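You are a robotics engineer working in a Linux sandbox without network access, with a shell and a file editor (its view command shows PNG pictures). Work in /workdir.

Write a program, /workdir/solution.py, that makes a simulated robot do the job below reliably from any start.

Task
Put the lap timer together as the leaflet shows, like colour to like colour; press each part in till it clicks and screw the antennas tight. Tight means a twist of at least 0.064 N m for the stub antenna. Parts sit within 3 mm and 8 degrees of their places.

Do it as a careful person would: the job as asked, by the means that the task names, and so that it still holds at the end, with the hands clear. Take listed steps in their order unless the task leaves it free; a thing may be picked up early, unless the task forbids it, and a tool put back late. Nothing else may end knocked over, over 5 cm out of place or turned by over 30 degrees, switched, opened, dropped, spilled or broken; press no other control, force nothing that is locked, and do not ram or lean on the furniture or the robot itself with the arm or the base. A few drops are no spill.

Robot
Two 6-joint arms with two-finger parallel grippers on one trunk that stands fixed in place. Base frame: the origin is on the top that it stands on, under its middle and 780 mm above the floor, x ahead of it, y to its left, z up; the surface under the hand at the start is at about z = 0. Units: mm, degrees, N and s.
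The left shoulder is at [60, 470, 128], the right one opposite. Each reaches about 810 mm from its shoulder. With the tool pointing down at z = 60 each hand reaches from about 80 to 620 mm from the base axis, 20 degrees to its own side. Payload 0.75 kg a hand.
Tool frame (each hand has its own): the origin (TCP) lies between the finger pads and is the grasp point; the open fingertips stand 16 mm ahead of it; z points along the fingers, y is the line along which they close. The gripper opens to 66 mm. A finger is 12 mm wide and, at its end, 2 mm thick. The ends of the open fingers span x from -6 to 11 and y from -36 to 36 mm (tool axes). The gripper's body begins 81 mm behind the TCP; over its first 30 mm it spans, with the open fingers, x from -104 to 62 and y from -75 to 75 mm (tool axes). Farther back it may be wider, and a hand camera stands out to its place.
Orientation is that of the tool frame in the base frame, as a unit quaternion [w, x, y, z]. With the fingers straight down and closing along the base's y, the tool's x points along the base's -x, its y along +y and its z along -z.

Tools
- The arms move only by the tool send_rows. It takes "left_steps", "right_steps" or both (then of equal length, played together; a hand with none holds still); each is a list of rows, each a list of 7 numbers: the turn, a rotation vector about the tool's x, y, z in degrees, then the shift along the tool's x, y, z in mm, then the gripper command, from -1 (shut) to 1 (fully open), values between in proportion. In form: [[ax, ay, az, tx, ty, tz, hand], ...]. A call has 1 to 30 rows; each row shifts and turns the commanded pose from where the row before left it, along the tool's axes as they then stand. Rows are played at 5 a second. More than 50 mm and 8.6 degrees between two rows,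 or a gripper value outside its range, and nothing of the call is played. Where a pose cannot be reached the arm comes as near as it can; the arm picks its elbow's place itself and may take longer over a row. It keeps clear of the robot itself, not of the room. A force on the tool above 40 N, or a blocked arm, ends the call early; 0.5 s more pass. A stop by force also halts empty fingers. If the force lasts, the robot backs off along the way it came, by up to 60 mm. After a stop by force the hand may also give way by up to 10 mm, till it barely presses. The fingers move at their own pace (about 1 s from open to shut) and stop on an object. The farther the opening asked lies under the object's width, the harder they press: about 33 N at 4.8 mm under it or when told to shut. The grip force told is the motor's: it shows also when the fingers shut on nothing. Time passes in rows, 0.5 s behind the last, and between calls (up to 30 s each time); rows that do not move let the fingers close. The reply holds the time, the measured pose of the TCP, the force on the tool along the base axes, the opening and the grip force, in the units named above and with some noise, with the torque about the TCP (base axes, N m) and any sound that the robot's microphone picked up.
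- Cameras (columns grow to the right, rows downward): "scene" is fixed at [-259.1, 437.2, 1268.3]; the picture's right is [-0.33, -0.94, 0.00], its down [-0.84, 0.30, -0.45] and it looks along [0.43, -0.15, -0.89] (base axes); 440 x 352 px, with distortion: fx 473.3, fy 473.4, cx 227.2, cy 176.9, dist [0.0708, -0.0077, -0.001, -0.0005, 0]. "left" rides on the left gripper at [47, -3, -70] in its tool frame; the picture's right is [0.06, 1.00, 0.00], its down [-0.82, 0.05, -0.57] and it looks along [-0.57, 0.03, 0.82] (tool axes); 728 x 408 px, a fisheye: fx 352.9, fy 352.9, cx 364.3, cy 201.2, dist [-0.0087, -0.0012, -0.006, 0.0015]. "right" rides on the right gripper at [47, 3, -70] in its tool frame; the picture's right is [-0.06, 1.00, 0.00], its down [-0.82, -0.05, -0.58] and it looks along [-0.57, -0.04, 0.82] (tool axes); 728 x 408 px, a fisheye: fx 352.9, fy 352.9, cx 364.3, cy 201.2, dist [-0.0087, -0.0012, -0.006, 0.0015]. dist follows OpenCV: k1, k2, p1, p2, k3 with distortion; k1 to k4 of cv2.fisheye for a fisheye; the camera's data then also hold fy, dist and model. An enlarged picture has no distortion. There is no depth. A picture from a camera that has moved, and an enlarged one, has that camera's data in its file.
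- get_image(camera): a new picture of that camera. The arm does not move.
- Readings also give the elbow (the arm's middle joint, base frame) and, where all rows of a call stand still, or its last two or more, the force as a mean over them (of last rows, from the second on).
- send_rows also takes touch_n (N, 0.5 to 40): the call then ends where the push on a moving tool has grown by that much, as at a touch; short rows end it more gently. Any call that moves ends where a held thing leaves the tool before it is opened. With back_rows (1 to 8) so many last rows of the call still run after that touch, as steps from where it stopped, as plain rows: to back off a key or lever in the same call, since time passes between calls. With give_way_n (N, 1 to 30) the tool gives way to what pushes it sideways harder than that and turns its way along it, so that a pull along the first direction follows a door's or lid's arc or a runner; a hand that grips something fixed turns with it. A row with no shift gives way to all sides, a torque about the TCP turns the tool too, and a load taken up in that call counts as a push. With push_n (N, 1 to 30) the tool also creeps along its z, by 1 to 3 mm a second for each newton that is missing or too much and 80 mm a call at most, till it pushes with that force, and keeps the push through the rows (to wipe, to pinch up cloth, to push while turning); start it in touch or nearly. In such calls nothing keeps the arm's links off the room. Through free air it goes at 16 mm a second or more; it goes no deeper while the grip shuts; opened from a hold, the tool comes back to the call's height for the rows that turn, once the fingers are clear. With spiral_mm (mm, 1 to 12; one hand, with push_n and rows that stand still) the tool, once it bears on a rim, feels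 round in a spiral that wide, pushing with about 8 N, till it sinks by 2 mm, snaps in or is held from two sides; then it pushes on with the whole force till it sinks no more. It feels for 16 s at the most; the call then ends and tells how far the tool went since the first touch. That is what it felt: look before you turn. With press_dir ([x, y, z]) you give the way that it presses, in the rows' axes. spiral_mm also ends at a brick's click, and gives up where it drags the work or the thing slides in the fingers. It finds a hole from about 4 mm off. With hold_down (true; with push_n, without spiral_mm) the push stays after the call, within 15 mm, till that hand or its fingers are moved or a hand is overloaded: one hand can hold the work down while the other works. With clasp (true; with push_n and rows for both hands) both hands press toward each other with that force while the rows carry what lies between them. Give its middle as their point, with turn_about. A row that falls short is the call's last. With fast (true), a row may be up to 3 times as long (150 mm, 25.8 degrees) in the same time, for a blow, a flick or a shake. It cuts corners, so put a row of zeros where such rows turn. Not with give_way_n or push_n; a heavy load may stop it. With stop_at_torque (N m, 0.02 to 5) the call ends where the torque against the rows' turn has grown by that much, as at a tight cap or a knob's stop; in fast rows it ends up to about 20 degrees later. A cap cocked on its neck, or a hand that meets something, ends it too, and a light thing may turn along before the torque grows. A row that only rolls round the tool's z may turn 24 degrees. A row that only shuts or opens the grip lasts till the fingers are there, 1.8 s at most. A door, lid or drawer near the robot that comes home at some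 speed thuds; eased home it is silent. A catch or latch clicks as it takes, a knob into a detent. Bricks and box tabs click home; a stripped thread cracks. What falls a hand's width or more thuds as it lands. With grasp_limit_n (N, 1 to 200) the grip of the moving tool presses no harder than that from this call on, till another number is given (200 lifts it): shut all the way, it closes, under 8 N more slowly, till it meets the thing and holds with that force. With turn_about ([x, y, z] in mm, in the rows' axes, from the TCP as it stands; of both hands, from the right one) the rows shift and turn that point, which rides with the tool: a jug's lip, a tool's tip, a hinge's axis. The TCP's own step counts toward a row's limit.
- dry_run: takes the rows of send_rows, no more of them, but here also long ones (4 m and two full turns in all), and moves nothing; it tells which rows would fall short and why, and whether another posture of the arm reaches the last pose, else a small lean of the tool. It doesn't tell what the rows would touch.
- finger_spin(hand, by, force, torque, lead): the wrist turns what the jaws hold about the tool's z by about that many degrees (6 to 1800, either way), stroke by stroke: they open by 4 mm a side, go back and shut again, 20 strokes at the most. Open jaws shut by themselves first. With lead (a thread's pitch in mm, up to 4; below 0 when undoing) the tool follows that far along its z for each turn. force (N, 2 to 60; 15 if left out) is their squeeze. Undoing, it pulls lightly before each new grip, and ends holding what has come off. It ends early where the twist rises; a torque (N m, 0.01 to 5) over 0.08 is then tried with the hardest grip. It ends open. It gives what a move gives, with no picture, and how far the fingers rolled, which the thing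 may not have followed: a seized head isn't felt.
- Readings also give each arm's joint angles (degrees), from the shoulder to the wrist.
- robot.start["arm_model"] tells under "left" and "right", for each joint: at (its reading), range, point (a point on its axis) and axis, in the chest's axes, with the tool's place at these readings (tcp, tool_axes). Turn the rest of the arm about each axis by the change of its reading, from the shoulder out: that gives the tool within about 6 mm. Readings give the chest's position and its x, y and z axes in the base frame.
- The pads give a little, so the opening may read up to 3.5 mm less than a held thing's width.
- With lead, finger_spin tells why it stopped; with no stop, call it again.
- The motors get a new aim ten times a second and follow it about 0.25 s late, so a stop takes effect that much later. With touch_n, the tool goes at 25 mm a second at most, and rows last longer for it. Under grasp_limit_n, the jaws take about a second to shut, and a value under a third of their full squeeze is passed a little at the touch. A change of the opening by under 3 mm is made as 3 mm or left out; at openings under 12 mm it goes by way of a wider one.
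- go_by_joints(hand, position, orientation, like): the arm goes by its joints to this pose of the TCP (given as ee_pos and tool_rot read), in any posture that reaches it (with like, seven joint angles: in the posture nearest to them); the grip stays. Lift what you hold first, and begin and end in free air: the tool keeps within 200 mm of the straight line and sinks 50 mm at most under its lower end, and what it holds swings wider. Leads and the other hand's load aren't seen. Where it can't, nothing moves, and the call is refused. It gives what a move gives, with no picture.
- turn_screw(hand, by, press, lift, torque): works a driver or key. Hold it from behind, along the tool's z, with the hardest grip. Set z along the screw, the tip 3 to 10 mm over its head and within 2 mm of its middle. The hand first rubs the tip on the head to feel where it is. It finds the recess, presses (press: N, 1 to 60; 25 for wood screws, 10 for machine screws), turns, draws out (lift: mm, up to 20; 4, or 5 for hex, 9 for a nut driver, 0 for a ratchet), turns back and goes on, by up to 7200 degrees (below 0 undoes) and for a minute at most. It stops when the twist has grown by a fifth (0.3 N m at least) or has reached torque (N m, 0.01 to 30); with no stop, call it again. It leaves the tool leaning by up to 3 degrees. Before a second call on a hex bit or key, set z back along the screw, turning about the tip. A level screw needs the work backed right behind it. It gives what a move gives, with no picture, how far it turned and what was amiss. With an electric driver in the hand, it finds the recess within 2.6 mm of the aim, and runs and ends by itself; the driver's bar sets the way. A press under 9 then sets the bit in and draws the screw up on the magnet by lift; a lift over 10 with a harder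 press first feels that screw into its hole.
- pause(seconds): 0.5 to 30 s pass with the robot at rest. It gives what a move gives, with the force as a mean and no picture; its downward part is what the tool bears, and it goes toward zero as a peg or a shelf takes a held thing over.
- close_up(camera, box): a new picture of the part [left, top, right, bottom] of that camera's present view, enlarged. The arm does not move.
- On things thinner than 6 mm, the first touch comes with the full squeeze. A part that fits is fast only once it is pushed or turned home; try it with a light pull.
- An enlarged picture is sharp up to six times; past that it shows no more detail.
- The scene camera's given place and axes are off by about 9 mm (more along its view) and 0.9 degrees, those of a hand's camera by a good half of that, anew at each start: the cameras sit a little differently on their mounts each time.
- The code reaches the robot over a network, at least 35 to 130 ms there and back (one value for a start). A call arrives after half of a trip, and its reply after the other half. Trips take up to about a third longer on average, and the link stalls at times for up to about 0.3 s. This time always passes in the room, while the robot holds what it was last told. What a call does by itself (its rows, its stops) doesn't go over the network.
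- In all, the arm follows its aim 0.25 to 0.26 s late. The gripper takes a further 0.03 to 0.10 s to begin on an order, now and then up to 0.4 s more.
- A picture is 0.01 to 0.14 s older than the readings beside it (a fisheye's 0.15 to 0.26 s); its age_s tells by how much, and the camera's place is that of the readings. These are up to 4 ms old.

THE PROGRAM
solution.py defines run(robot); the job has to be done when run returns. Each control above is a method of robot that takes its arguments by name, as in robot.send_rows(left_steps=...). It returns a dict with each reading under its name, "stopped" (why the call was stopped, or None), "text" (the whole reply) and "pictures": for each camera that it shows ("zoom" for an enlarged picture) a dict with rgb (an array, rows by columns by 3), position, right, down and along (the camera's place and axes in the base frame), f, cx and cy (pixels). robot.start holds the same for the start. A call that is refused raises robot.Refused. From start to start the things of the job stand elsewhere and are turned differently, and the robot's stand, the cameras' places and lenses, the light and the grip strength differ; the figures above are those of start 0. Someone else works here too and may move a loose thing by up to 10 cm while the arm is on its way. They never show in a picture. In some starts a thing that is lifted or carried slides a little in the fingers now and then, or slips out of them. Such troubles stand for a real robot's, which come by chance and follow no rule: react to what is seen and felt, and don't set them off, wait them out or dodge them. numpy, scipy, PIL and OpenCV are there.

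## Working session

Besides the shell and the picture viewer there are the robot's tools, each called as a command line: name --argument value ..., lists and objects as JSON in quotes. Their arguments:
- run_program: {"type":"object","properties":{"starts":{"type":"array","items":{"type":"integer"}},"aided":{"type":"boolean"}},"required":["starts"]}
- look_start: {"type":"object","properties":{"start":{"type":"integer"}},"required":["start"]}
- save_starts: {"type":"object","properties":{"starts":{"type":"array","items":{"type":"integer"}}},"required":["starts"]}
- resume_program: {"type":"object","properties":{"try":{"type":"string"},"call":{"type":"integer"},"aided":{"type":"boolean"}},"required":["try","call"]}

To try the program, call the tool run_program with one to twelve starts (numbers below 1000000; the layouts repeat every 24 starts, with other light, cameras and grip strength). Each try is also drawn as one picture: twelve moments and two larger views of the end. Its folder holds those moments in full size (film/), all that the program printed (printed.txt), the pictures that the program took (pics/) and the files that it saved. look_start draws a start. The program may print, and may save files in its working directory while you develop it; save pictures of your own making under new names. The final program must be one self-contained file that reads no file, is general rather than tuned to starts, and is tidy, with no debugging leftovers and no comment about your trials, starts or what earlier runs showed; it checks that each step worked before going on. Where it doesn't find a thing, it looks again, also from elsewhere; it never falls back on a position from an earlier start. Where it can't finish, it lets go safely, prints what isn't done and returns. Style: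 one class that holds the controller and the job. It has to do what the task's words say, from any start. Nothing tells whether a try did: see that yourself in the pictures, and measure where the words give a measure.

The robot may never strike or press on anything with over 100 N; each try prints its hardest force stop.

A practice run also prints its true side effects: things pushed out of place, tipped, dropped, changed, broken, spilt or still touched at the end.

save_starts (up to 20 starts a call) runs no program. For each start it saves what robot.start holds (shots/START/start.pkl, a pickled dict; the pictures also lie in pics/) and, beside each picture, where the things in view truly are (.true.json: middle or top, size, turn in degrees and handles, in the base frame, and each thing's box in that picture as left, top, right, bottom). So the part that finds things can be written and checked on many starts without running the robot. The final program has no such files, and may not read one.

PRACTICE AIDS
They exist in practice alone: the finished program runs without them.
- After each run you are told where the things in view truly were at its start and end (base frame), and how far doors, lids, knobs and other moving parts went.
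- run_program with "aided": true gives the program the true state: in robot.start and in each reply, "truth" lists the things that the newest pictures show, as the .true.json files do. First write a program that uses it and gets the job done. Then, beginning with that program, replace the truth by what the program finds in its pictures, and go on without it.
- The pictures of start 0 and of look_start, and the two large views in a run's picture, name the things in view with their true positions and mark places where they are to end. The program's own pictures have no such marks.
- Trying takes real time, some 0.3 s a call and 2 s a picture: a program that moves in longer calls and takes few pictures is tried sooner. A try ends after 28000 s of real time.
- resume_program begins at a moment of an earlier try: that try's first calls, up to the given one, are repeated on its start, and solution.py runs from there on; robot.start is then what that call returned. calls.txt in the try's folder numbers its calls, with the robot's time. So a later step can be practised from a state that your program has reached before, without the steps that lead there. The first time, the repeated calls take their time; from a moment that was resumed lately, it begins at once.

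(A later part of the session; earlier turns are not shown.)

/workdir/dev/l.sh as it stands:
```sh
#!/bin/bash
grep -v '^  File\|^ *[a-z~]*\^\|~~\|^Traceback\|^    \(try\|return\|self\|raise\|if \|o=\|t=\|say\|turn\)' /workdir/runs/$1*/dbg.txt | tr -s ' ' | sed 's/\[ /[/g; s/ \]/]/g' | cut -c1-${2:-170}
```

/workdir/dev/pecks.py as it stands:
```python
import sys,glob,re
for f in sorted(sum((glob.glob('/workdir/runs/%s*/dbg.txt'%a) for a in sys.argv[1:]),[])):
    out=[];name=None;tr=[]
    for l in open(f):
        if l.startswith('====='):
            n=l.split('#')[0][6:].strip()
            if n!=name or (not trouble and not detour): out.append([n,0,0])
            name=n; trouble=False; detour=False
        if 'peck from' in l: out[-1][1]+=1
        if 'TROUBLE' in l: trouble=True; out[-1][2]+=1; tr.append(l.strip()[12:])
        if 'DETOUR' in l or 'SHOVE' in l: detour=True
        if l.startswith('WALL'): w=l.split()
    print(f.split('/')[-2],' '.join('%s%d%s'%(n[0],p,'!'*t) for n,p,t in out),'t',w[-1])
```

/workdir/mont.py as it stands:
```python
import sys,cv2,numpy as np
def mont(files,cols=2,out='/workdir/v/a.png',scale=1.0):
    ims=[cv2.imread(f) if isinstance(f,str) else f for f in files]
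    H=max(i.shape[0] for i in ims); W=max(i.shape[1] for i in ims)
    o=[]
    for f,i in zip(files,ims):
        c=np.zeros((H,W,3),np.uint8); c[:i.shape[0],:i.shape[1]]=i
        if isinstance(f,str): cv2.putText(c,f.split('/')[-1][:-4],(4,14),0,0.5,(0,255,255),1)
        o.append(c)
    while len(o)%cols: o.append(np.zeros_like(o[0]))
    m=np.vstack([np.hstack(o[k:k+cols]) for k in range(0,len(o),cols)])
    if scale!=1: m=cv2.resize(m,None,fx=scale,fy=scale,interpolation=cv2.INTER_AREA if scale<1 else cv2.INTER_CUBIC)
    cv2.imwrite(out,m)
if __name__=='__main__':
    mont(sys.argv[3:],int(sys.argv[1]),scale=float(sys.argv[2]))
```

run_program --starts '[112,113,114,115,116,117,118,119,120,121,122,123]'

```text
start 112: the program ran to its end; ended at 969 s after 636 calls; force stops 0; side effects: none; picture: runs/055_start112/film.png
truly, at the start (base frame, mm): red receiver card middle [182.0, 57.0, 24.0], turned -89.0 degrees; yellow receiver card middle [180.0, 149.0, 24.0], turned -89.0 degrees; green receiver card middle [183.0, 11.0, 24.0], turned -89.0 degrees; blue receiver card middle [181.0, 103.0, 24.0], turned -89.0 degrees; processor card middle [226.0, 123.0, 24.0], turned -89.0 degrees; round beeper middle [501.0, 73.0, 11.0], turned 114.0 degrees; purple cell middle [400.0, 153.0, 9.0], turned -101.0 degrees; purple cell middle [168.0, 212.0, 9.0], turned -167.0 degrees; timer hood middle [295.0, 548.0, 32.0], turned 81.0 degrees; stub antenna middle [340.0, 152.0, 39.0], turned -89.0 degrees; stub antenna middle [341.0, 106.0, 39.0], turned -89.0 degrees; stub antenna middle [342.0, 60.0, 39.0], turned -89.0 degrees; stub antenna middle [343.0, 14.0, 39.0], turned -89.0 degrees; timer parts rack middle [260.0, 81.0, 10.0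], turned -89.0 degrees; timer base middle [297.0, 290.0, 18.0], turned -90.0 degrees; timer leaflet middle [561.0, 336.0, 133.0], turned -82.0 degrees
truly, at the end (base frame, mm): red receiver card middle [300.0, 358.0, 32.0], turned -87.0 degrees; yellow receiver card middle [302.0, 320.0, 32.0], turned -88.0 degrees; green receiver card middle [304.0, 282.0, 32.0], turned -86.0 degrees; blue receiver card middle [306.0, 244.0, 32.0], turned -87.0 degrees; processor card middle [267.0, 326.0, 31.0], turned -87.0 degrees; purple cell middle [231.0, 336.0, 23.0], turned -87.0 degrees; purple cell middle [235.0, 258.0, 23.0], turned -87.0 degrees; timer hood middle [268.0, 299.0, 43.0], turned 93.0 degrees; stub antenna middle [343.0, 369.0, 63.0], turned -63.0 degrees; stub antenna middle [346.0, 325.0, 63.0], turned -102.0 degrees; stub antenna middle [348.0, 281.0, 63.0], turned -126.0 degrees; stub antenna middle [351.0, 238.0, 63.0], turned -149.0 degrees; spare motor middle [311.0, -453.0, 20.0], turned -35.0 degrees; spare motor middle [305.0, -497.0, 20.0], turned -110.0 degrees; flight battery middle [367.0, -350.0, 19.0], turned -90.0 degrees; timer leaflet middle [561.0, 336.0, 133.0], turned -82.0 degrees
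The lap timer is put together.

start 113: the program ran to its end; ended at 1048 s after 693 calls; force stops 1, the hardest at 42 N; side effects: none; picture: runs/055_start113/film.png
truly, at the start (base frame, mm): red receiver card middle [193.0, 42.0, 24.0], turned -90.0 degrees; yellow receiver card middle [193.0, 134.0, 24.0], turned -90.0 degrees; green receiver card middle [193.0, -4.0, 24.0], turned -90.0 degrees; blue receiver card middle [193.0, 88.0, 24.0], turned -90.0 degrees; processor card middle [239.0, 107.0, 24.0], turned -90.0 degrees; round beeper middle [240.0, 15.0, 16.0], turned -90.0 degrees; purple cell middle [270.0, 138.0, 22.0], turned -87.0 degrees; purple cell middle [410.0, 0.0, 9.0], turned -157.0 degrees; timer hood middle [273.0, 477.0, 32.0], turned 7.0 degrees; stub antenna middle [353.0, 134.0, 39.0], turned -90.0 degrees; stub antenna middle [353.0, 88.0, 39.0], turned -90.0 degrees; stub antenna middle [353.0, 42.0, 39.0], turned -90.0 degrees; stub antenna middle [353.0, -4.0, 39.0], turned -90.0 degrees; timer parts rack middle [272.0, 65.0, 10.0], turned -90.0 degrees; timer base middle [297.0, 290.0, 18.0], turned -90.0 degrees; timer leaflet middle [584.0, 242.0, 133.0], turned -91.0 degrees
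truly, at the end (base frame, mm): red receiver card middle [310.0, 359.0, 31.0], turned -92.0 degrees; yellow receiver card middle [309.0, 321.0, 32.0], turned -91.0 degrees; green receiver card middle [308.0, 283.0, 32.0], turned 88.0 degrees; blue receiver card middle [307.0, 245.0, 31.0], turned -92.0 degrees; processor card middle [275.0, 330.0, 31.0], turned -92.0 degrees; round beeper middle [274.0, 252.0, 23.0], turned -83.0 degrees; purple cell middle [240.0, 343.0, 23.0], turned -92.0 degrees; purple cell middle [237.0, 265.0, 23.0], turned -92.0 degrees; timer hood middle [273.0, 303.0, 43.0], turned -92.0 degrees; stub antenna middle [354.0, 366.0, 63.0], turned -77.0 degrees; stub antenna middle [353.0, 322.0, 63.0], turned -100.0 degrees; stub antenna middle [351.0, 278.0, 63.0], turned -100.0 degrees; stub antenna middle [350.0, 234.0, 63.0], turned -100.0 degrees; spare motor middle [311.0, -453.0, 20.0], turned -35.0 degrees; spare motor middle [305.0, -497.0, 20.0], turned -110.0 degrees; flight battery middle [367.0, -350.0, 19.0], turned -90.0 degrees
The lap timer is put together.

start 114: the program ran to its end; ended at 1003 s after 660 calls; force stops 0; side effects: none; picture: runs/055_start114/film.png
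truly, at the start (base frame, mm): red receiver card middle [164.0, 45.0, 24.0], turned -91.0 degrees; yellow receiver card middle [166.0, 137.0, 24.0], turned -91.0 degrees; green receiver card middle [164.0, -1.0, 24.0], turned -91.0 degrees; blue receiver card middle [165.0, 91.0, 24.0], turned -91.0 degrees; processor card middle [211.0, 109.0, 24.0], turned -91.0 degrees; round beeper middle [410.0, 228.0, 11.0], turned 167.0 degrees; purple cell middle [149.0, 267.0, 9.0], turned 40.0 degrees; purple cell middle [309.0, -53.0, 9.0], turned 174.0 degrees; timer hood middle [298.0, 511.0, 32.0], turned -51.0 degrees; stub antenna middle [326.0, 134.0, 39.0], turned -91.0 degrees; stub antenna middle [325.0, 88.0, 39.0], turned -91.0 degrees; stub antenna middle [324.0, 42.0, 39.0], turned -91.0 degrees; stub antenna middle [324.0, -4.0, 39.0], turned -91.0 degrees; charger start key middle [501.0, -473.0, 42.0], slid to -0.0 (shut 0.0, open 2.0); charger mode dial middle [509.0, -534.0, 49.0], turned to 0.0 degrees (shut 0.0, open 270.0); charging tile middle [409.0, -498.0, 3.0], turned -90.0 degrees
truly, at the end (base frame, mm): yellow receiver card middle [302.0, 320.0, 32.0], turned -93.0 degrees; processor card middle [268.0, 329.0, 31.0], turned -92.0 degrees; round beeper middle [268.0, 251.0, 23.0], turned -117.0 degrees; purple cell middle [233.0, 343.0, 23.0], turned -92.0 degrees; purple cell middle [230.0, 265.0, 23.0], turned -93.0 degrees; timer hood middle [266.0, 302.0, 43.0], turned -92.0 degrees; stub antenna middle [347.0, 366.0, 63.0], turned -70.0 degrees; stub antenna middle [346.0, 322.0, 63.0], turned -91.0 degrees; stub antenna middle [344.0, 278.0, 63.0], turned -131.0 degrees; stub antenna middle [343.0, 234.0, 63.0], turned -138.0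 degrees; spare motor middle [312.0, -453.0, 20.0], turned -35.0 degrees; flight battery middle [367.0, -350.0, 19.0], turned -90.0 degrees; spare motor middle [305.0, -497.0, 20.0], turned -110.0 degrees; teal battery's plug middle [367.0, -392.0, 5.0], turned -90.0 degrees; spare parts tray middle [277.0, -505.0, 9.0], turned -90.0 degrees; spare arm middle [267.0, -505.0, 5.0], turned -90.0 degrees
truly, parts that move: charger start key slides from 0 (shut) to 2 (open) mm: -0 at the start, -0 to -0 on the way, -0 at the end; charger mode dial turns from 0 (shut) to 270 (open) degrees: 0 at the start, 0 to 0 on the way, 0 at the end
Trouble: the cell is not where it was.
The lap timer is put together.

start 115: the program ran to its end; ended at 1045 s after 685 calls; force stops 0; side effects: none; picture: runs/055_start115/film.png
truly, at the start (base frame, mm): red receiver card middle [243.0, 42.0, 24.0], turned -90.0 degrees; yellow receiver card middle [243.0, 134.0, 24.0], turned -90.0 degrees; green receiver card middle [243.0, -4.0, 24.0], turned -90.0 degrees; blue receiver card middle [243.0, 88.0, 24.0], turned -90.0 degrees; processor card middle [289.0, 107.0, 24.0], turned -90.0 degrees; round beeper middle [470.0, 43.0, 11.0], turned -174.0 degrees; purple cell middle [194.0, 119.0, 9.0], turned -103.0 degrees; purple cell middle [459.0, 167.0, 9.0], turned 98.0 degrees; timer hood middle [355.0, 489.0, 32.0], turned 148.0 degrees; stub antenna middle [403.0, 134.0, 39.0], turned -90.0 degrees; stub antenna middle [403.0, 88.0, 39.0], turned -90.0 degrees; stub antenna middle [403.0, 42.0, 39.0], turned -90.0 degrees; stub antenna middle [403.0, -4.0, 39.0], turned -90.0 degrees; timer parts rack middle [322.0, 65.0, 10.0], turned -90.0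 degrees; timer base middle [347.0, 290.0, 18.0], turned -90.0 degrees; timer leaflet middle [611.0, 299.0, 133.0], turned -93.0 degrees
truly, at the end (base frame, mm): red receiver card middle [361.0, 351.0, 32.0], turned -90.0 degrees; yellow receiver card middle [361.0, 313.0, 31.0], turned -92.0 degrees; green receiver card middle [361.0, 275.0, 32.0], turned -91.0 degrees; blue receiver card middle [361.0, 237.0, 31.0], turned -90.0 degrees; processor card middle [326.0, 320.0, 31.0], turned -90.0 degrees; round beeper middle [329.0, 243.0, 23.0], turned -160.0 degrees; purple cell middle [291.0, 255.0, 23.0], turned -90.0 degrees; purple cell middle [291.0, 333.0, 23.0], turned -90.0 degrees; timer hood middle [326.0, 294.0, 43.0], turned 90.0 degrees; stub antenna middle [405.0, 360.0, 63.0], turned -107.0 degrees; stub antenna middle [405.0, 316.0, 63.0], turned -82.0 degrees; stub antenna middle [405.0, 272.0, 63.0], turned -85.0 degrees; stub antenna middle [405.0, 228.0, 63.0], turned -104.0 degrees; spare motor middle [361.0, -453.0, 20.0], turned -35.0 degrees; spare motor middle [355.0, -497.0, 20.0], turned -110.0 degrees; spare arm middle [289.0, -505.0, 5.0], turned -90.0 degrees
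The lap timer is put together.

start 116: the program ran to its end; ended at 1024 s after 698 calls; force stops 0; side effects: none; picture: runs/055_start116/film.png
truly, at the start (base frame, mm): red receiver card middle [154.0, 67.0, 24.0], turned -89.0 degrees; yellow receiver card middle [153.0, 159.0, 24.0], turned -89.0 degrees; green receiver card middle [155.0, 21.0, 24.0], turned -89.0 degrees; blue receiver card middle [154.0, 113.0, 24.0], turned -89.0 degrees; processor card middle [199.0, 132.0, 24.0], turned -89.0 degrees; round beeper middle [526.0, 30.0, 11.0], turned 121.0 degrees; purple cell middle [253.0, 139.0, 22.0], turned -89.0 degrees; purple cell middle [255.0, 43.0, 22.0], turned -89.0 degrees; timer hood middle [317.0, 504.0, 32.0], turned -148.0 degrees; stub antenna middle [313.0, 161.0, 39.0], turned -89.0 degrees; stub antenna middle [314.0, 115.0, 39.0], turned -89.0 degrees; stub antenna middle [314.0, 69.0, 39.0], turned -89.0 degrees; stub antenna middle [315.0, 23.0, 39.0], turned -89.0 degrees; timer parts rack middle [233.0, 91.0, 10.0], turned -89.0 degrees; timer base middle [297.0, 290.0, 18.0], turned -90.0 degrees; flight battery middle [367.0, -250.0, 19.0], turned -90.0 degrees
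truly, at the end (base frame, mm): red receiver card middle [308.0, 354.0, 32.0], turned -91.0 degrees; yellow receiver card middle [308.0, 316.0, 31.0], turned -90.0 degrees; green receiver card middle [308.0, 278.0, 32.0], turned -89.0 degrees; blue receiver card middle [308.0, 240.0, 32.0], turned -89.0 degrees; processor card middle [274.0, 325.0, 31.0], turned -90.0 degrees; purple cell middle [238.0, 259.0, 23.0], turned -90.0 degrees; purple cell middle [238.0, 337.0, 23.0], turned -90.0 degrees; timer hood middle [273.0, 298.0, 43.0], turned 90.0 degrees; stub antenna middle [352.0, 363.0, 63.0], turned -75.0 degrees; stub antenna middle [352.0, 319.0, 63.0], turned -99.0 degrees; stub antenna middle [352.0, 275.0, 63.0], turned -135.0 degrees; stub antenna middle [352.0, 231.0, 63.0], turned -105.0 degrees; spare motor middle [312.0, -453.0, 20.0], turned -35.0 degrees; spare motor middle [305.0, -497.0, 20.0], turned -110.0 degrees; flight battery middle [367.0, -350.0, 19.0], turned -90.0 degrees; teal battery's plug middle [367.0, -392.0, 5.0], turned -90.0 degrees
Trouble: the hood is not where it was.
The lap timer is put together.

start 117: the program ran to its end; ended at 1032 s after 661 calls; force stops 0; side effects: none; picture: runs/055_start117/film.png
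truly, at the start (base frame, mm): red receiver card middle [208.0, 49.0, 24.0], turned -87.0 degrees; yellow receiver card middle [203.0, 141.0, 24.0], turned -87.0 degrees; green receiver card middle [211.0, 3.0, 24.0], turned -87.0 degrees; blue receiver card middle [206.0, 95.0, 24.0], turned -87.0 degrees; processor card middle [250.0, 116.0, 24.0], turned -87.0 degrees; round beeper middle [154.0, 234.0, 11.0], turned 70.0 degrees; purple cell middle [442.0, 24.0, 9.0], turned -99.0 degrees; purple cell middle [156.0, 94.0, 9.0], turned -91.0 degrees; timer hood middle [298.0, 543.0, 32.0], turned -76.0 degrees; stub antenna middle [363.0, 149.0, 39.0], turned -87.0 degrees; stub antenna middle [365.0, 103.0, 39.0], turned -87.0 degrees; stub antenna middle [368.0, 58.0, 39.0], turned -87.0 degrees; stub antenna middle [370.0, 12.0, 39.0], turned -87.0 degrees; timer parts rack middle [285.0, 76.0, 10.0], turned -87.0 degrees; timer base middle [297.0, 290.0, 18.0], turned -90.0 degrees; flight battery middle [367.0, -250.0, 19.0], turned -90.0 degrees
truly, at the end (base frame, mm): red receiver card middle [311.0, 353.0, 31.0], turned -89.0 degrees; yellow receiver card middle [312.0, 315.0, 31.0], turned -89.0 degrees; green receiver card middle [312.0, 277.0, 31.0], turned -89.0 degrees; blue receiver card middle [314.0, 239.0, 31.0], turned -89.0 degrees; processor card middle [277.0, 322.0, 31.0], turned -89.0 degrees; round beeper middle [281.0, 244.0, 23.0], turned 100.0 degrees; purple cell middle [243.0, 255.0, 23.0], turned -89.0 degrees; timer hood middle [277.0, 295.0, 43.0], turned -89.0 degrees; stub antenna middle [355.0, 363.0, 63.0], turned -81.0 degrees; stub antenna middle [356.0, 319.0, 63.0], turned -102.0 degrees; stub antenna middle [357.0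, 275.0, 63.0], turned -103.0 degrees; stub antenna middle [357.0, 231.0, 63.0], turned -150.0 degrees; spare motor middle [311.0, -453.0, 20.0], turned -35.0 degrees; spare motor middle [305.0, -497.0, 20.0], turned -110.0 degrees; flight battery middle [367.0, -350.0, 19.0], turned -90.0 degrees; teal battery's plug middle [367.0, -392.0, 5.0], turned -90.0 degrees
The lap timer is put together.

start 118: the program ran to its end; ended at 988 s after 682 calls; force stops 0; side effects: none; picture: runs/055_start118/film.png
truly, at the start (base frame, mm): red receiver card middle [261.0, 65.0, 24.0], turned -92.0 degrees; yellow receiver card middle [264.0, 157.0, 24.0], turned -92.0 degrees; green receiver card middle [259.0, 19.0, 24.0], turned -92.0 degrees; blue receiver card middle [262.0, 111.0, 24.0], turned -92.0 degrees; processor card middle [309.0, 128.0, 24.0], turned -92.0 degrees; round beeper middle [564.0, 86.0, 11.0], turned -19.0 degrees; purple cell middle [335.0, 413.0, 9.0], turned -33.0 degrees; purple cell middle [199.0, 109.0, 9.0], turned 79.0 degrees; timer hood middle [325.0, 532.0, 32.0], turned -179.0 degrees; stub antenna middle [424.0, 150.0, 39.0], turned -92.0 degrees; stub antenna middle [422.0, 104.0, 39.0], turned -92.0 degrees; stub antenna middle [420.0, 58.0, 39.0], turned -92.0 degrees; stub antenna middle [418.0, 12.0, 39.0], turned -92.0 degrees; spare motor middle [355.0, -497.0, 20.0], turned -110.0 degrees; spare motor middle [362.0, -453.0, 20.0], turned -35.0 degrees; spare motor middle [357.0, -540.0, 20.0], turned -90.0 degrees
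truly, at the end (base frame, mm): red receiver card middle [349.0, 360.0, 32.0], turned -89.0 degrees; yellow receiver card middle [350.0, 322.0, 32.0], turned -90.0 degrees; green receiver card middle [352.0, 284.0, 32.0], turned -87.0 degrees; blue receiver card middle [354.0, 247.0, 31.0], turned -87.0 degrees; processor card middle [316.0, 329.0, 31.0], turned -88.0 degrees; purple cell middle [283.0, 261.0, 23.0], turned -87.0 degrees; purple cell middle [279.0, 339.0, 23.0], turned -88.0 degrees; timer hood middle [316.0, 302.0, 43.0], turned 93.0 degrees; stub antenna middle [392.0, 371.0, 63.0], turned -66.0 degrees; stub antenna middle [394.0, 328.0, 63.0], turned -82.0 degrees; stub antenna middle [396.0, 284.0, 63.0], turned -129.0 degrees; stub antenna middle [398.0, 240.0, 63.0], turned -102.0 degrees; spare motor middle [362.0, -453.0, 20.0], turned -35.0 degrees; spare motor middle [355.0, -497.0, 20.0], turned -110.0 degrees; spare arm middle [289.0, -505.0, 5.0], turned -90.0 degrees; spare arm middle [317.0, -505.0, 5.0], turned -90.0 degrees
The lap timer is put together.

start 119: the program ran to its end; ended at 976 s after 626 calls; force stops 0; side effects: none; picture: runs/055_start119/film.png
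truly, at the start (base frame, mm): red receiver card middle [152.0, 47.0, 24.0], turned -86.0 degrees; yellow receiver card middle [146.0, 138.0, 24.0], turned -86.0 degrees; green receiver card middle [155.0, 1.0, 24.0], turned -86.0 degrees; blue receiver card middle [149.0, 93.0, 24.0], turned -86.0 degrees; processor card middle [193.0, 115.0, 24.0], turned -86.0 degrees; round beeper middle [201.0, 23.0, 16.0], turned -86.0 degrees; purple cell middle [266.0, 22.0, 22.0], turned -36.0 degrees; purple cell middle [402.0, 139.0, 9.0], turned 79.0 degrees; timer hood middle [310.0, 500.0, 32.0], turned 92.0 degrees; stub antenna middle [306.0, 149.0, 39.0], turned -86.0 degrees; stub antenna middle [309.0, 103.0, 39.0], turned -86.0 degrees; stub antenna middle [312.0, 58.0, 39.0], turned -86.0 degrees; stub antenna middle [315.0, 12.0, 39.0], turned -86.0 degrees; timer parts rack middle [229.0, 75.0, 10.0], turned -86.0 degrees; timer base middle [297.0, 290.0, 18.0], turned -90.0 degrees; timer leaflet middle [582.0, 289.0, 133.0], turned -99.0 degrees
truly, at the end (base frame, mm): red receiver card middle [313.0, 354.0, 31.0], turned -93.0 degrees; yellow receiver card middle [310.0, 316.0, 31.0], turned -94.0 degrees; blue receiver card middle [306.0, 240.0, 32.0], turned -92.0 degrees; processor card middle [276.0, 326.0, 31.0], turned -94.0 degrees; round beeper middle [274.0, 248.0, 23.0], turned -60.0 degrees; purple cell middle [237.0, 263.0, 23.0], turned -94.0 degrees; purple cell middle [242.0, 340.0, 23.0], turned -93.0 degrees; timer hood middle [274.0, 299.0, 43.0], turned 86.0 degrees; stub antenna middle [357.0, 360.0, 63.0], turned -63.0 degrees; stub antenna middle [355.0, 316.0, 63.0], turned -88.0 degrees; stub antenna middle [352.0, 272.0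, 63.0], turned -94.0 degrees; stub antenna middle [349.0, 228.0, 63.0], turned -106.0 degrees; spare motor middle [311.0, -453.0, 20.0], turned -35.0 degrees; spare motor middle [305.0, -497.0, 20.0], turned -110.0 degrees; flight battery middle [367.0, -350.0, 19.0], turned -90.0 degrees; teal battery's plug middle [367.0, -392.0, 5.0], turned -90.0 degrees
The lap timer is put together.

start 120: the program ran to its end; ended at 1079 s after 712 calls; force stops 0; side effects: none; picture: runs/055_start120/film.png
truly, at the start (base frame, mm): red receiver card middle [207.0, 48.0, 24.0], turned -91.0 degrees; yellow receiver card middle [209.0, 140.0, 24.0], turned -91.0 degrees; green receiver card middle [206.0, 2.0, 24.0], turned -91.0 degrees; blue receiver card middle [208.0, 94.0, 24.0], turned -91.0 degrees; processor card middle [254.0, 112.0, 24.0], turned -91.0 degrees; round beeper middle [148.0, -3.0, 11.0], turned 21.0 degrees; purple cell middle [345.0, 155.0, 22.0], turned 111.0 degrees; purple cell middle [166.0, 174.0, 9.0], turned -117.0 degrees; timer hood middle [314.0, 584.0, 32.0], turned 0.0 degrees; stub antenna middle [369.0, 137.0, 39.0], turned -91.0 degrees; stub antenna middle [368.0, 91.0, 39.0], turned -91.0 degrees; stub antenna middle [367.0, 45.0, 39.0], turned -91.0 degrees; stub antenna middle [366.0, -1.0, 39.0], turned -91.0 degrees; timer parts rack middle [286.0, 69.0, 10.0], turned -91.0 degrees; timer base middle [297.0, 290.0, 18.0], turned -90.0 degrees; flight battery middle [367.0, -250.0, 19.0], turned -90.0 degrees
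truly, at the end (base frame, mm): red receiver card middle [306.0, 355.0, 31.0], turned -90.0 degrees; yellow receiver card middle [307.0, 317.0, 32.0], turned -90.0 degrees; green receiver card middle [307.0, 279.0, 32.0], turned -90.0 degrees; blue receiver card middle [307.0, 241.0, 32.0], turned -89.0 degrees; processor card middle [272.0, 325.0, 31.0], turned -90.0 degrees; round beeper middle [275.0, 247.0, 23.0], turned 9.0 degrees; purple cell middle [236.0, 337.0, 23.0], turned -90.0 degrees; purple cell middle [237.0, 259.0, 23.0], turned -90.0 degrees; timer hood middle [272.0, 298.0, 43.0], turned -90.0 degrees; stub antenna middle [350.0, 364.0, 63.0], turned -52.0 degrees; stub antenna middle [350.0, 320.0, 63.0], turned -104.0 degrees; stub antenna middle [351.0, 276.0, 63.0], turned -101.0 degrees; stub antenna middle [351.0, 232.0, 63.0], turned -132.0 degrees; spare motor middle [311.0, -453.0, 20.0], turned -35.0 degrees; spare motor middle [305.0, -497.0, 20.0], turned -110.0 degrees; flight battery middle [367.0, -350.0, 19.0], turned -90.0 degrees
The lap timer is put together.

start 121: the program ran to its end; ended at 982 s after 641 calls; force stops 0; side effects: none; picture: runs/055_start121/film.png
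truly, at the start (base frame, mm): red receiver card middle [158.0, 64.0, 24.0], turned -92.0 degrees; yellow receiver card middle [160.0, 156.0, 24.0], turned -92.0 degrees; green receiver card middle [156.0, 18.0, 24.0], turned -92.0 degrees; blue receiver card middle [159.0, 110.0, 24.0], turned -92.0 degrees; processor card middle [205.0, 128.0, 24.0], turned -92.0 degrees; round beeper middle [158.0, -29.0, 11.0], turned -13.0 degrees; purple cell middle [446.0, 24.0, 9.0], turned -39.0 degrees; purple cell middle [263.0, 93.0, 22.0], turned -169.0 degrees; timer hood middle [249.0, 506.0, 32.0], turned -93.0 degrees; stub antenna middle [320.0, 152.0, 39.0], turned -92.0 degrees; stub antenna middle [319.0, 106.0, 39.0], turned -92.0 degrees; stub antenna middle [318.0, 60.0, 39.0], turned -92.0 degrees; stub antenna middle [316.0, 14.0, 39.0], turned -92.0 degrees; timer parts rack middle [237.0, 85.0, 10.0], turned -92.0 degrees; timer base middle [297.0, 290.0, 18.0], turned -90.0 degrees; timer leaflet middle [566.0, 394.0, 133.0], turned -89.0 degrees
truly, at the end (base frame, mm): yellow receiver card middle [307.0, 319.0, 32.0], turned -91.0 degrees; processor card middle [273.0, 327.0, 31.0], turned -91.0 degrees; purple cell middle [236.0, 261.0, 23.0], turned -90.0 degrees; purple cell middle [237.0, 339.0, 23.0], turned -91.0 degrees; timer hood middle [272.0, 300.0, 43.0], turned -91.0 degrees; stub antenna middle [351.0, 365.0, 63.0], turned -55.0 degrees; stub antenna middle [351.0, 321.0, 63.0], turned -87.0 degrees; stub antenna middle [350.0, 277.0, 63.0], turned -109.0 degrees; stub antenna middle [350.0, 233.0, 63.0], turned -112.0 degrees; spare motor middle [311.0, -453.0, 20.0], turned -35.0 degrees; flight battery middle [367.0, -350.0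, 19.0], turned -90.0 degrees; spare motor middle [305.0, -497.0, 20.0], turned -110.0 degrees; timer leaflet middle [566.0, 394.0, 133.0], turned -89.0 degrees; teal battery's plug middle [367.0, -392.0, 5.0], turned -90.0 degrees; spare parts tray middle [277.0, -505.0, 9.0], turned -90.0 degrees; spare arm middle [267.0, -505.0, 5.0], turned -90.0 degrees
The lap timer is put together.

start 122: the program ran to its end; ended at 1053 s after 713 calls; force stops 0; side effects: none; picture: runs/055_start122/film.png
truly, at the start (base frame, mm): red receiver card middle [184.0, 59.0, 24.0], turned -96.0 degrees; yellow receiver card middle [193.0, 151.0, 24.0], turned -96.0 degrees; green receiver card middle [179.0, 14.0, 24.0], turned -96.0 degrees; blue receiver card middle [188.0, 105.0, 24.0], turned -96.0 degrees; processor card middle [235.0, 120.0, 24.0], turned -96.0 degrees; round beeper middle [228.0, 28.0, 16.0], turned -96.0 degrees; purple cell middle [428.0, 7.0, 9.0], turned -37.0 degrees; purple cell middle [281.0, 25.0, 22.0], turned -96.0 degrees; timer hood middle [272.0, 541.0, 32.0], turned 7.0 degrees; stub antenna middle [352.0, 135.0, 39.0], turned -96.0 degrees; stub antenna middle [347.0, 89.0, 39.0], turned -96.0 degrees; stub antenna middle [343.0, 44.0, 39.0], turned -96.0 degrees; stub antenna middle [338.0, -2.0, 39.0], turned -96.0 degrees; timer parts rack middle [264.0, 75.0, 10.0], turned -96.0 degrees; timer leaflet middle [529.0, 360.0, 133.0], turned -93.0 degrees; timer base middle [297.0, 290.0, 18.0], turned -90.0 degrees
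truly, at the end (base frame, mm): red receiver card middle [309.0, 358.0, 32.0], turned -91.0 degrees; yellow receiver card middle [309.0, 320.0, 31.0], turned -90.0 degrees; green receiver card middle [308.0, 282.0, 31.0], turned -90.0 degrees; blue receiver card middle [308.0, 244.0, 32.0], turned -90.0 degrees; processor card middle [274.0, 328.0, 31.0], turned -91.0 degrees; round beeper middle [276.0, 250.0, 23.0], turned -67.0 degrees; purple cell middle [239.0, 341.0, 23.0], turned -90.0 degrees; purple cell middle [238.0, 263.0, 23.0], turned -91.0 degrees; timer hood middle [273.0, 301.0, 43.0], turned -91.0 degrees; stub antenna middle [353.0, 366.0, 63.0], turned -90.0 degrees; stub antenna middle [352.0, 322.0, 63.0], turned -100.0 degrees; stub antenna middle [352.0, 278.0, 63.0], turned -106.0 degrees; stub antenna middle [351.0, 234.0, 63.0], turned -152.0 degrees; timer leaflet middle [529.0, 360.0, 133.0], turned -93.0 degrees; spare motor middle [311.0, -453.0, 20.0], turned -35.0 degrees; flight battery middle [367.0, -350.0, 19.0], turned -90.0 degrees
The lap timer is put together.

start 123: the program ran to its end; ended at 468 s after 309 calls; force stops 0; side effects: none; picture: runs/055_start123/film.png
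truly, at the start (base frame, mm): red receiver card middle [193.0, 42.0, 24.0], turned -90.0 degrees; yellow receiver card middle [193.0, 134.0, 24.0], turned -90.0 degrees; green receiver card middle [193.0, -4.0, 24.0], turned -90.0 degrees; blue receiver card middle [193.0, 88.0, 24.0], turned -90.0 degrees; processor card middle [239.0, 107.0, 24.0], turned -90.0 degrees; round beeper middle [173.0, 225.0, 11.0], turned -142.0 degrees; purple cell middle [436.0, 25.0, 9.0], turned 46.0 degrees; purple cell middle [149.0, 311.0, 9.0], turned -76.0 degrees; timer hood middle [327.0, 484.0, 32.0], turned -167.0 degrees; stub antenna middle [353.0, 134.0, 39.0], turned -90.0 degrees; stub antenna middle [353.0, 88.0, 39.0], turned -90.0 degrees; stub antenna middle [353.0, 42.0, 39.0], turned -90.0 degrees; stub antenna middle [353.0, -4.0, 39.0], turned -90.0 degrees; timer parts rack middle [272.0, 65.0, 10.0], turned -90.0 degrees; timer base middle [297.0, 290.0, 18.0], turned -90.0 degrees; flight battery middle [367.0, -250.0, 19.0], turned -90.0 degrees
truly, at the end (base frame, mm): red receiver card middle [310.0, 351.0, 31.0], turned -90.0 degrees; yellow receiver card middle [310.0, 313.0, 32.0], turned -90.0 degrees; green receiver card middle [310.0, 275.0, 32.0], turned -89.0 degrees; blue receiver card middle [310.0, 237.0, 31.0], turned -89.0 degrees; processor card middle [275.0, 321.0, 31.0], turned -89.0 degrees; round beeper middle [122.0, 237.0, 11.0], turned -65.0 degrees; purple cell middle [436.0, 25.0, 9.0], turned 46.0 degrees; purple cell middle [149.0, 311.0, 9.0], turned -76.0 degrees; timer hood middle [327.0, 484.0, 32.0], turned -167.0 degrees; stub antenna middle [353.0, 134.0, 39.0], turned -90.0 degrees; stub antenna middle [353.0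, 88.0, 39.0], turned -90.0 degrees; stub antenna middle [353.0, 42.0, 39.0], turned -90.0 degrees; stub antenna middle [353.0, -4.0, 39.0], turned -90.0 degrees; spare motor middle [311.0, -453.0, 20.0], turned -35.0 degrees; flight battery middle [367.0, -350.0, 19.0], turned -90.0 degrees; spare motor middle [305.0, -497.0, 20.0], turned -110.0 degrees
Trouble: the beeper is not where it was.
Trouble: the beeper is not where it was.
Trouble: the beeper is not where it was.
Trouble: the beeper is not where it was.
Trouble: the beeper is not where it was.
Trouble: the beeper is not where it was.
Trouble: the beeper is not where it was.
Trouble: the beeper is not where it was.
Not fitted: beeper, cell, cell, hood, antenna, antenna, antenna, antenna.
```

```bash
cd /workdir/dev; ./l.sh 055_start123 200 | awk '/===== beeper/{p=1} p' | head -70; python3 pecks.py 055; cat off.py
```

```text
===== beeper #180 p48
 grip cost 3 tool [175. 227.2 26.5 0. 0. -30.2] open 42 0.2s
 travelled 4s #183 t 248.0 tool [176.1 226.2 111.8 0.4 -0.4 -30.5] F [0.22, -0.68, 2.89] T [0.21, 0.03, -0.02] w 41.8 elb 470.0
 p48 base 0.71 258 [294. 295.5 -0.] lean [-0.5 -1.1] rise -0.9 
 p48 rack 0.91 357 [273.4 67.2 -1.] lean [-0.4 -1.3] rise -0.6 
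 p49 seek beeper 0.90 [175.2 228.1 1.1 0. 0. 0.6] 5s
 grip cost 3 tool [176.1 227.7 27.1 0. 0. -29.4] open 42 0.3s
 travelled 2s #186 t 252.5 tool [176. 227. 112.6 -0.3 -0.2 -29.5] F [2.29, -5.39, 0.35] T [0.24, 0.04, -0.03] w 41.8 elb 472.0
 p50 sight 0.92/169 [174.7 228. 0.7 0. 0.1 0.6]
 p51 sight 0.07/210 0.06/206 None
TROUBLE the beeper is not where it was
===== beeper #191 p52
 travelled 2s #192 t 260.3 tool [172.6 227.2 198.7 0.1 0.1 -34.9] F [0.54, -0.81, -3.05] T [-0.22, -0.03, 0.05] w 65.8 elb 493.1
 p52 base 0.77 413 [294.5 296.6 0.2] lean [-0.5 -1.1] rise -1.1 
 p52 rack 0.86 422 [272.1 68.3 -0.3] lean [-0.6 -1.1] rise -1.1 
 p52 seek beeper 0.74 [124.4 241.6 24. -0.1 -180. 0.] 5s
 grip cost 519 DETOUR tool [134.6 235.6 18.4 10.2 38.1 -28.9] open 36 4.5s
 travelled 6s #195 t 269.9 tool [180.9 208. 85.8 10.1 38. -29.] F [-0.7, 0.36, 1.68] T [0.01, 0.06, 0.01] w 35.9 elb 351.2
 p53 base 0.88 83 [296. 294.4 -0.1] lean [-0.4 -1.4] rise -0.3 
 p53 rack 0.73 204 [269. 67.1 -2.] lean [-0.2 -2.1] rise -7.2 multi 0.52 
 p54 seek beeper 0.71 [126.6 238.4 -9.4 0. 0. -2.6] 1s
 grip cost 20 tool [128.6 236.1 16.2 5. 11.3 -47.4] open 42 0.6s
 travelled 4s #199 t 274.9 tool [141.1 220.8 108.7 5.2 11.6 -46.6] F [2.16, -5.21, -0.16] T [0.18, 0.16, 0.0] w 41.8 elb 438.0
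 p55 base 0.59 189 [294.6 294.3 -0.4] lean [-0.4 -1.2] rise -0.3 multi 0.59 
 p55 rack 0.87 634 [271.3 66.4 -0.6] lean [-0.7 -0.9] rise -0.5 
 p56 seek beeper 0.77 [124.4 240.5 24.6 -0.3 180. -0.] 0s
 grip cost 490 DETOUR tool [134.7 234.6 19. 10.1 38.1 -28.7] open 36 4.9s
 travelled 5s #203 t 283.0 tool [181.3 207.9 78.9 9.7 37.3 -28.6] F [0.73, -0.78, 2.29] T [0.19, 0.11, -0.09] w 35.9 elb 351.0
 p57 base 0.74 84 [295.2 293.3 -0.1] lean [-0.2 -2.2] rise -7.1 
 p57 rack 0.69 202 [268.8 67.2 -1.9] lean [-0.2 -2.2] rise -7.1 
 p58 seek beeper 0.69 [126.6 238.7 -9. 0. 0. -0.3] 0s
 grip cost 20 tool [128.8 236.5 16.6 4.7 11.4 -45.1] open 42 0.6s
 travelled 3s #207 t 287.8 tool [142.9 221.4 111.2 5.1 12.3 -44.7] F [2.0, -5.23, 0.64] T [0.14, 0.14, -0.04] w 41.8 elb 439.2
 p59 sight 0.76/169 0.13/171 None
TROUBLE the beeper is not where it was
===== beeper #210 p60
 travelled 2s #211 t 293.2 tool [179.5 237.8 200.1 -5.8 13.6 -34.6] F [0.33, -0.57, -3.12] T [-0.11, -0.2, 0.03] w 65.8 elb 478.9
 p60 base 0.81 287 [293.7 294.9 -0.1] lean [-0.7 -1.1] rise -1.4 
 p60 rack 0.85 472 [269.6 67.3 -0.7] lean [-0.8 -1.] rise -1.6 
 p60 seek beeper 0.75 [122.9 241.3 -1.8 -0. 0. -0.2] 2s
 grip cost 20 tool [125.1 239.1 23.8 4.7 11.4 -45.] open 42 0.6s
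 travelled 3s #213 t 298.2 tool [140.3 221. 116.6 3.7 10.5 -44.7] F [0.6, -0.64, 2.38] T [0.16, 0.15, -0.01] w 41.8 elb 449.1
 p61 base 0.63 200 [294.5 295.2 -0.2] lean [-0.6 -0.9] rise -0.5 
 p61 rack 0.86 612 [271.6 66.9 -0.5] lean [-0.7 -0.9] rise -0.4 
 p62 seek beeper 0.77 [124.5 240.6 24.7 0.9 180. 0.] 2s
 grip cost 488 DETOUR tool [134.7 234.6 19.1 10.4 38.1 -29.4] open 36 4.0s
 travelled 6s #217 t 307.1 tool [180.8 207.2 79.2 10.2 37.2 -29.3] F [0.27, -0.76, 2.69] T [0.19, 0.13, -0.06] w 35.9 elb 349.1
 p63 sight 0.87/143 None
TROUBLE the beeper is not where it was
===== beeper #220 p64
 travelled 2s #222 t 313.5 tool [176.7 239.5 203.5 -4.8 15. -34.3] F [2.46, -4.11, 2.3] T [0.15, 0.18, -0.06] w 65.8 elb 477.0
 p64 base 0.80 264 [292.2 295.3 -0.2] lean [-0.7 -1.] rise -1.5 
 p64 rack 0.88 470 [269.1 67.6 -0.7] lean [-0.8 -1.2] rise -1.4 
 p64 seek beeper 0.97 [121.9 240.9 21.8 0.2 -180. 0.] 1s
 grip cost 678 DETOUR tool [132.2 235. 16.3 10.2 38.1 -28.7] open 36 4.3s
 travelled 6s #225 t 322.6 tool [179.9 205.4 74.3 10. 37.1 -28.7] F [1.17, -0.41, 2.51] T [0.21, 0.04, -0.06] w 35.9 elb 347.1
 p65 base 0.69 77 [295.1 293.2 -0.1] lean [-0.2 -2.2] rise -7.0 
 p65 rack 0.74 234 [269. 66.9 -2.] lean [-0.2 -2.3] rise -7.0 
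 p66 seek beeper 0.70 [126.7 238.2 -9. 0. 0. 1.] 1s
 grip cost 20 tool [128.9 236.1 16.6 4.6 11.4 -43.9] open 42 0.7s
 travelled 4s #229 t 327.7 tool [142.5 222. 109.8 4.9 12.5 -43.8] F [2.15, -4.68, -0.22] T [0.1, 0.09, -0.01] w 41.8 elb 439.1
 p67 base 0.63 167 [293.4 294.8 -0.3] lean [-0.7 -0.9] rise -0.3 
 p67 rack 0.88 612 [271.2 66.9 -0.5] lean [-0.6 -1.] rise -0.1 
 p68 seek beeper 0.77 [124.2 240.9 24.7 0. 180. 0.] 1s
 grip cost 488 DETOUR tool [134.5 235. 19.1 10.2 38.1 -28.8] open 36 6.6s
 travelled 5s #233 t 336.6 tool [179.7 207.5 79. 9.5 37.1 -28.6] F [0.69, -0.99, 2.4] T [0.21, 0.07, -0.07] w 35.9 elb 351.1
 p69 base 0.76 81 [295.2 293.1 -0.] lean [-0.2 -2.3] rise -6.9 
 p69 rack 0.70 200 [269.1 67. -1.9] lean [-0.2 -2.3] rise -7.0 
 p70 seek beeper 0.71 [126.9 237.9 -8.2 0. 0. -2.1] 1s
 grip cost 20 tool [129. 235.7 17.4 4.9 11.3 -46.9] open 42 0.7s
055_start112 r1 y1 g1 b1 p2 b1 c1 c1 h1 a1 a1 a1 a1 t 968.6
055_start113 r1 y1 g6 b1 p1 b1 c1 c1 h1 a2 a1 a1 a1 t 1048.4
055_start114 r1 y1 g1 b1 p1 b1 c1! c1 h1 a1 a1 a1 a3 t 1003.0
055_start115 r1 y1 g4 b1 p1 b1 c1 c1 h1 a1 a1 a4 a1 t 1045.2
055_start116 r1 y1 g1 b1 p1 b2 c1 c1 h1! a2 a1 a1 a1 t 1024.3
055_start117 r1 y1 g1 b2 p1 b1 c1 c1 h1 a1 a1 a1 a1 t 1031.5
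055_start118 r1 y1 g1 b1 p1 b1 c1 c1 h1 a1 a1 a3 a1 t 988.4
055_start119 r1 y1 g1 b1 p1 b1 c1 c1 h1 a2 a1 a1 a1 t 976.2
055_start120 r1 y1 g1 b1 p1 b8 c1 c1 h1 a1 a1 a2 a1 t 1079.2
055_start121 r1 y1 g1 b1 p1 b1 c1 c1 h1 a2 a2 a1 a1 t 981.6
055_start122 r1 y1 g1 b1 p1 b1 c1 c1 h1 a2 a1 a1 a8 t 1053.5
055_start123 r1 y1 g1 b1 p1 b0!!!!!!!! t 467.9
"""offline harness: replays recorded survey pictures"""
import sys,pickle,json,glob,time
sys.path.insert(0,'/workdir')
from mont import mont
exec(''.join(open('/workdir/dev/'+f).read() for f in('p1_vision.py','p2_models.py','p3_job.py')))
np.set_printoptions(precision=1,suppress=True,linewidth=170)
def truth(n):
    T=json.load(open(glob.glob('/workdir/shots/%d/pics/*scene*.true.json'%(n%24))[0])); return T if isinstance(T,list) else T.get('things',T)
def picture(l): return dict(rgb=l['rgb'],right=l['told'][:3,0],down=l['told'][:3,1],along=l['told'][:3,2],position=l['told'][:3,3],f=l['f'],cx=l['centre'][0],cy=l['centre'][1])
class Fake:
    def __init__(s,n,log): s.start=pickle.load(open('/workdir/shots/%d/start.pkl'%n,'rb')); s.log=log; s.queue=[]
    def close_up(s,camera,box): return dict(pictures=dict(zoom=picture(s.log[s.queue.pop(0)])))
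def overlay(view,rgb,items,box=None,s=1,gain=1.3):
    x,y,w,h=box or (0,0,*view.size)
    im=cv2.resize(cv2.convertScaleAbs(rgb[y:y+h,x:x+w,::-1],alpha=gain),None,fx=s,fy=s,interpolation=cv2.INTER_CUBIC)
    for k,(M,p) in enumerate(items):
        m=outline(view,M,p,[t for i,t in enumerate(items) if i!=k])
        for q in (project(view,apply(p,m.points))-(x,y)+0.5)*s-0.5: cv2.circle(im,(int(q[0]*8),int(q[1]*8)),6,(255,255,0),-1,cv2.LINE_AA,3)
    return im
_logs={}
def getlog(run):
    if run not in _logs: _logs[run]=pickle.load(open(glob.glob('/workdir/runs/'+run+'*/log.pkl')[0],'rb'))
    return _logs[run]
def restore(run,i,state=None):
    """job, view, rgb as they were at look i (things as believed at look `state`)"""
    log=getlog(run); l=log[i]; j=LapTimerJob(Fake(0,[]))
    j.read,j.lean,j.rise,j.mount,j.gain,j.width=l['read'],l['lean'],l['rise'],l['mount'],l['gain'],l['width']
    j.hold=l.get('hold'); j.levels=[(j.read,j.lean,j.rise)]; j.reply=dict(j.reply); j.reply['left_joint angles']=l['q']
    T=log[i if state is None else state]['things']; items=[j.base,j.rack,*j.parts,*j.room]
    for it,(n,p,on) in zip(items,T):
        on=dict(hand=j.hand,base=j.base,rack=j.rack).get(on)
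        j.put(it,p,on if p is not None else None); it.seen_close=p
    rgb=np.ascontiguousarray(cv2.imdecode(l['pic']['rgb'],1)[...,::-1]); v=make_view(dict(l['pic'],rgb=rgb),j.gain)
    v.camera,v.fingers=j.tool@j.mount,shape(finger_solids(j.width)); return j,v,rgb
def draw(j,v,rgb,items,box=None,s=1,gain=1.3,label=''):
    x,y,w,h=box or (0,0,*v.size)
    im=cv2.resize(cv2.convertScaleAbs(rgb[y:y+h,x:x+w,::-1],alpha=gain),None,fx=s,fy=s,interpolation=cv2.INTER_CUBIC if s>=1 else cv2.INTER_AREA)
    for it in items:
        p=inv(v.camera)@j.pose_of(it); m=outline(v,j.whole(it),p,j.backdrop(v,it)); px=project(v,apply(p,m.points))
        if not len(px): continue
        o,st=match(v,m,px,2)
        for q,good in zip((px-(x,y)+0.5)*s-0.5,(st>0.5)&(abs(o)<1.5)): cv2.circle(im,(int(q[0]*8),int(q[1]*8)),6,(255,255,0) if good else (255,0,255),-1,cv2.LINE_AA,3)
    cv2.putText(im,label,(3,14),0,0.5,(0,255,255),1); return im
def sheet(ims,c=2):
    H=max(i.shape[0] for i in ims); W=max(i.shape[1] for i in ims); c=min(c,len(ims)); ims=list(ims)
    while len(ims)%c: ims.append(ims[0]*0)
    ims=[np.pad(i,((0,H-i.shape[0]),(0,W-i.shape[1]),(0,0))) for i in ims]
    cv2.imwrite('/workdir/v/a.png',np.vstack([np.hstack(ims[k:k+c]) for k in range(0,len(ims),c)]))
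def after(run,i,items=None,**k):
    """picture i with the outlines as they were believed after it had been used"""
    j,v,rgb=restore(run,i); j2,_,_=restore(run,i+1)
    j.lean,j.rise=j2.lean,j2.rise; j.base.pose=j2.base.pose; j.rack.pose=j2.rack.pose; v.camera=j.tool@j.mount
    if j2.held and j.held: j.held.pose=j2.held.pose
    return draw(j,v,rgb,items(j) if items else [j.base]+([j.held] if j.held else []),label='p%d'%i,**k)
```

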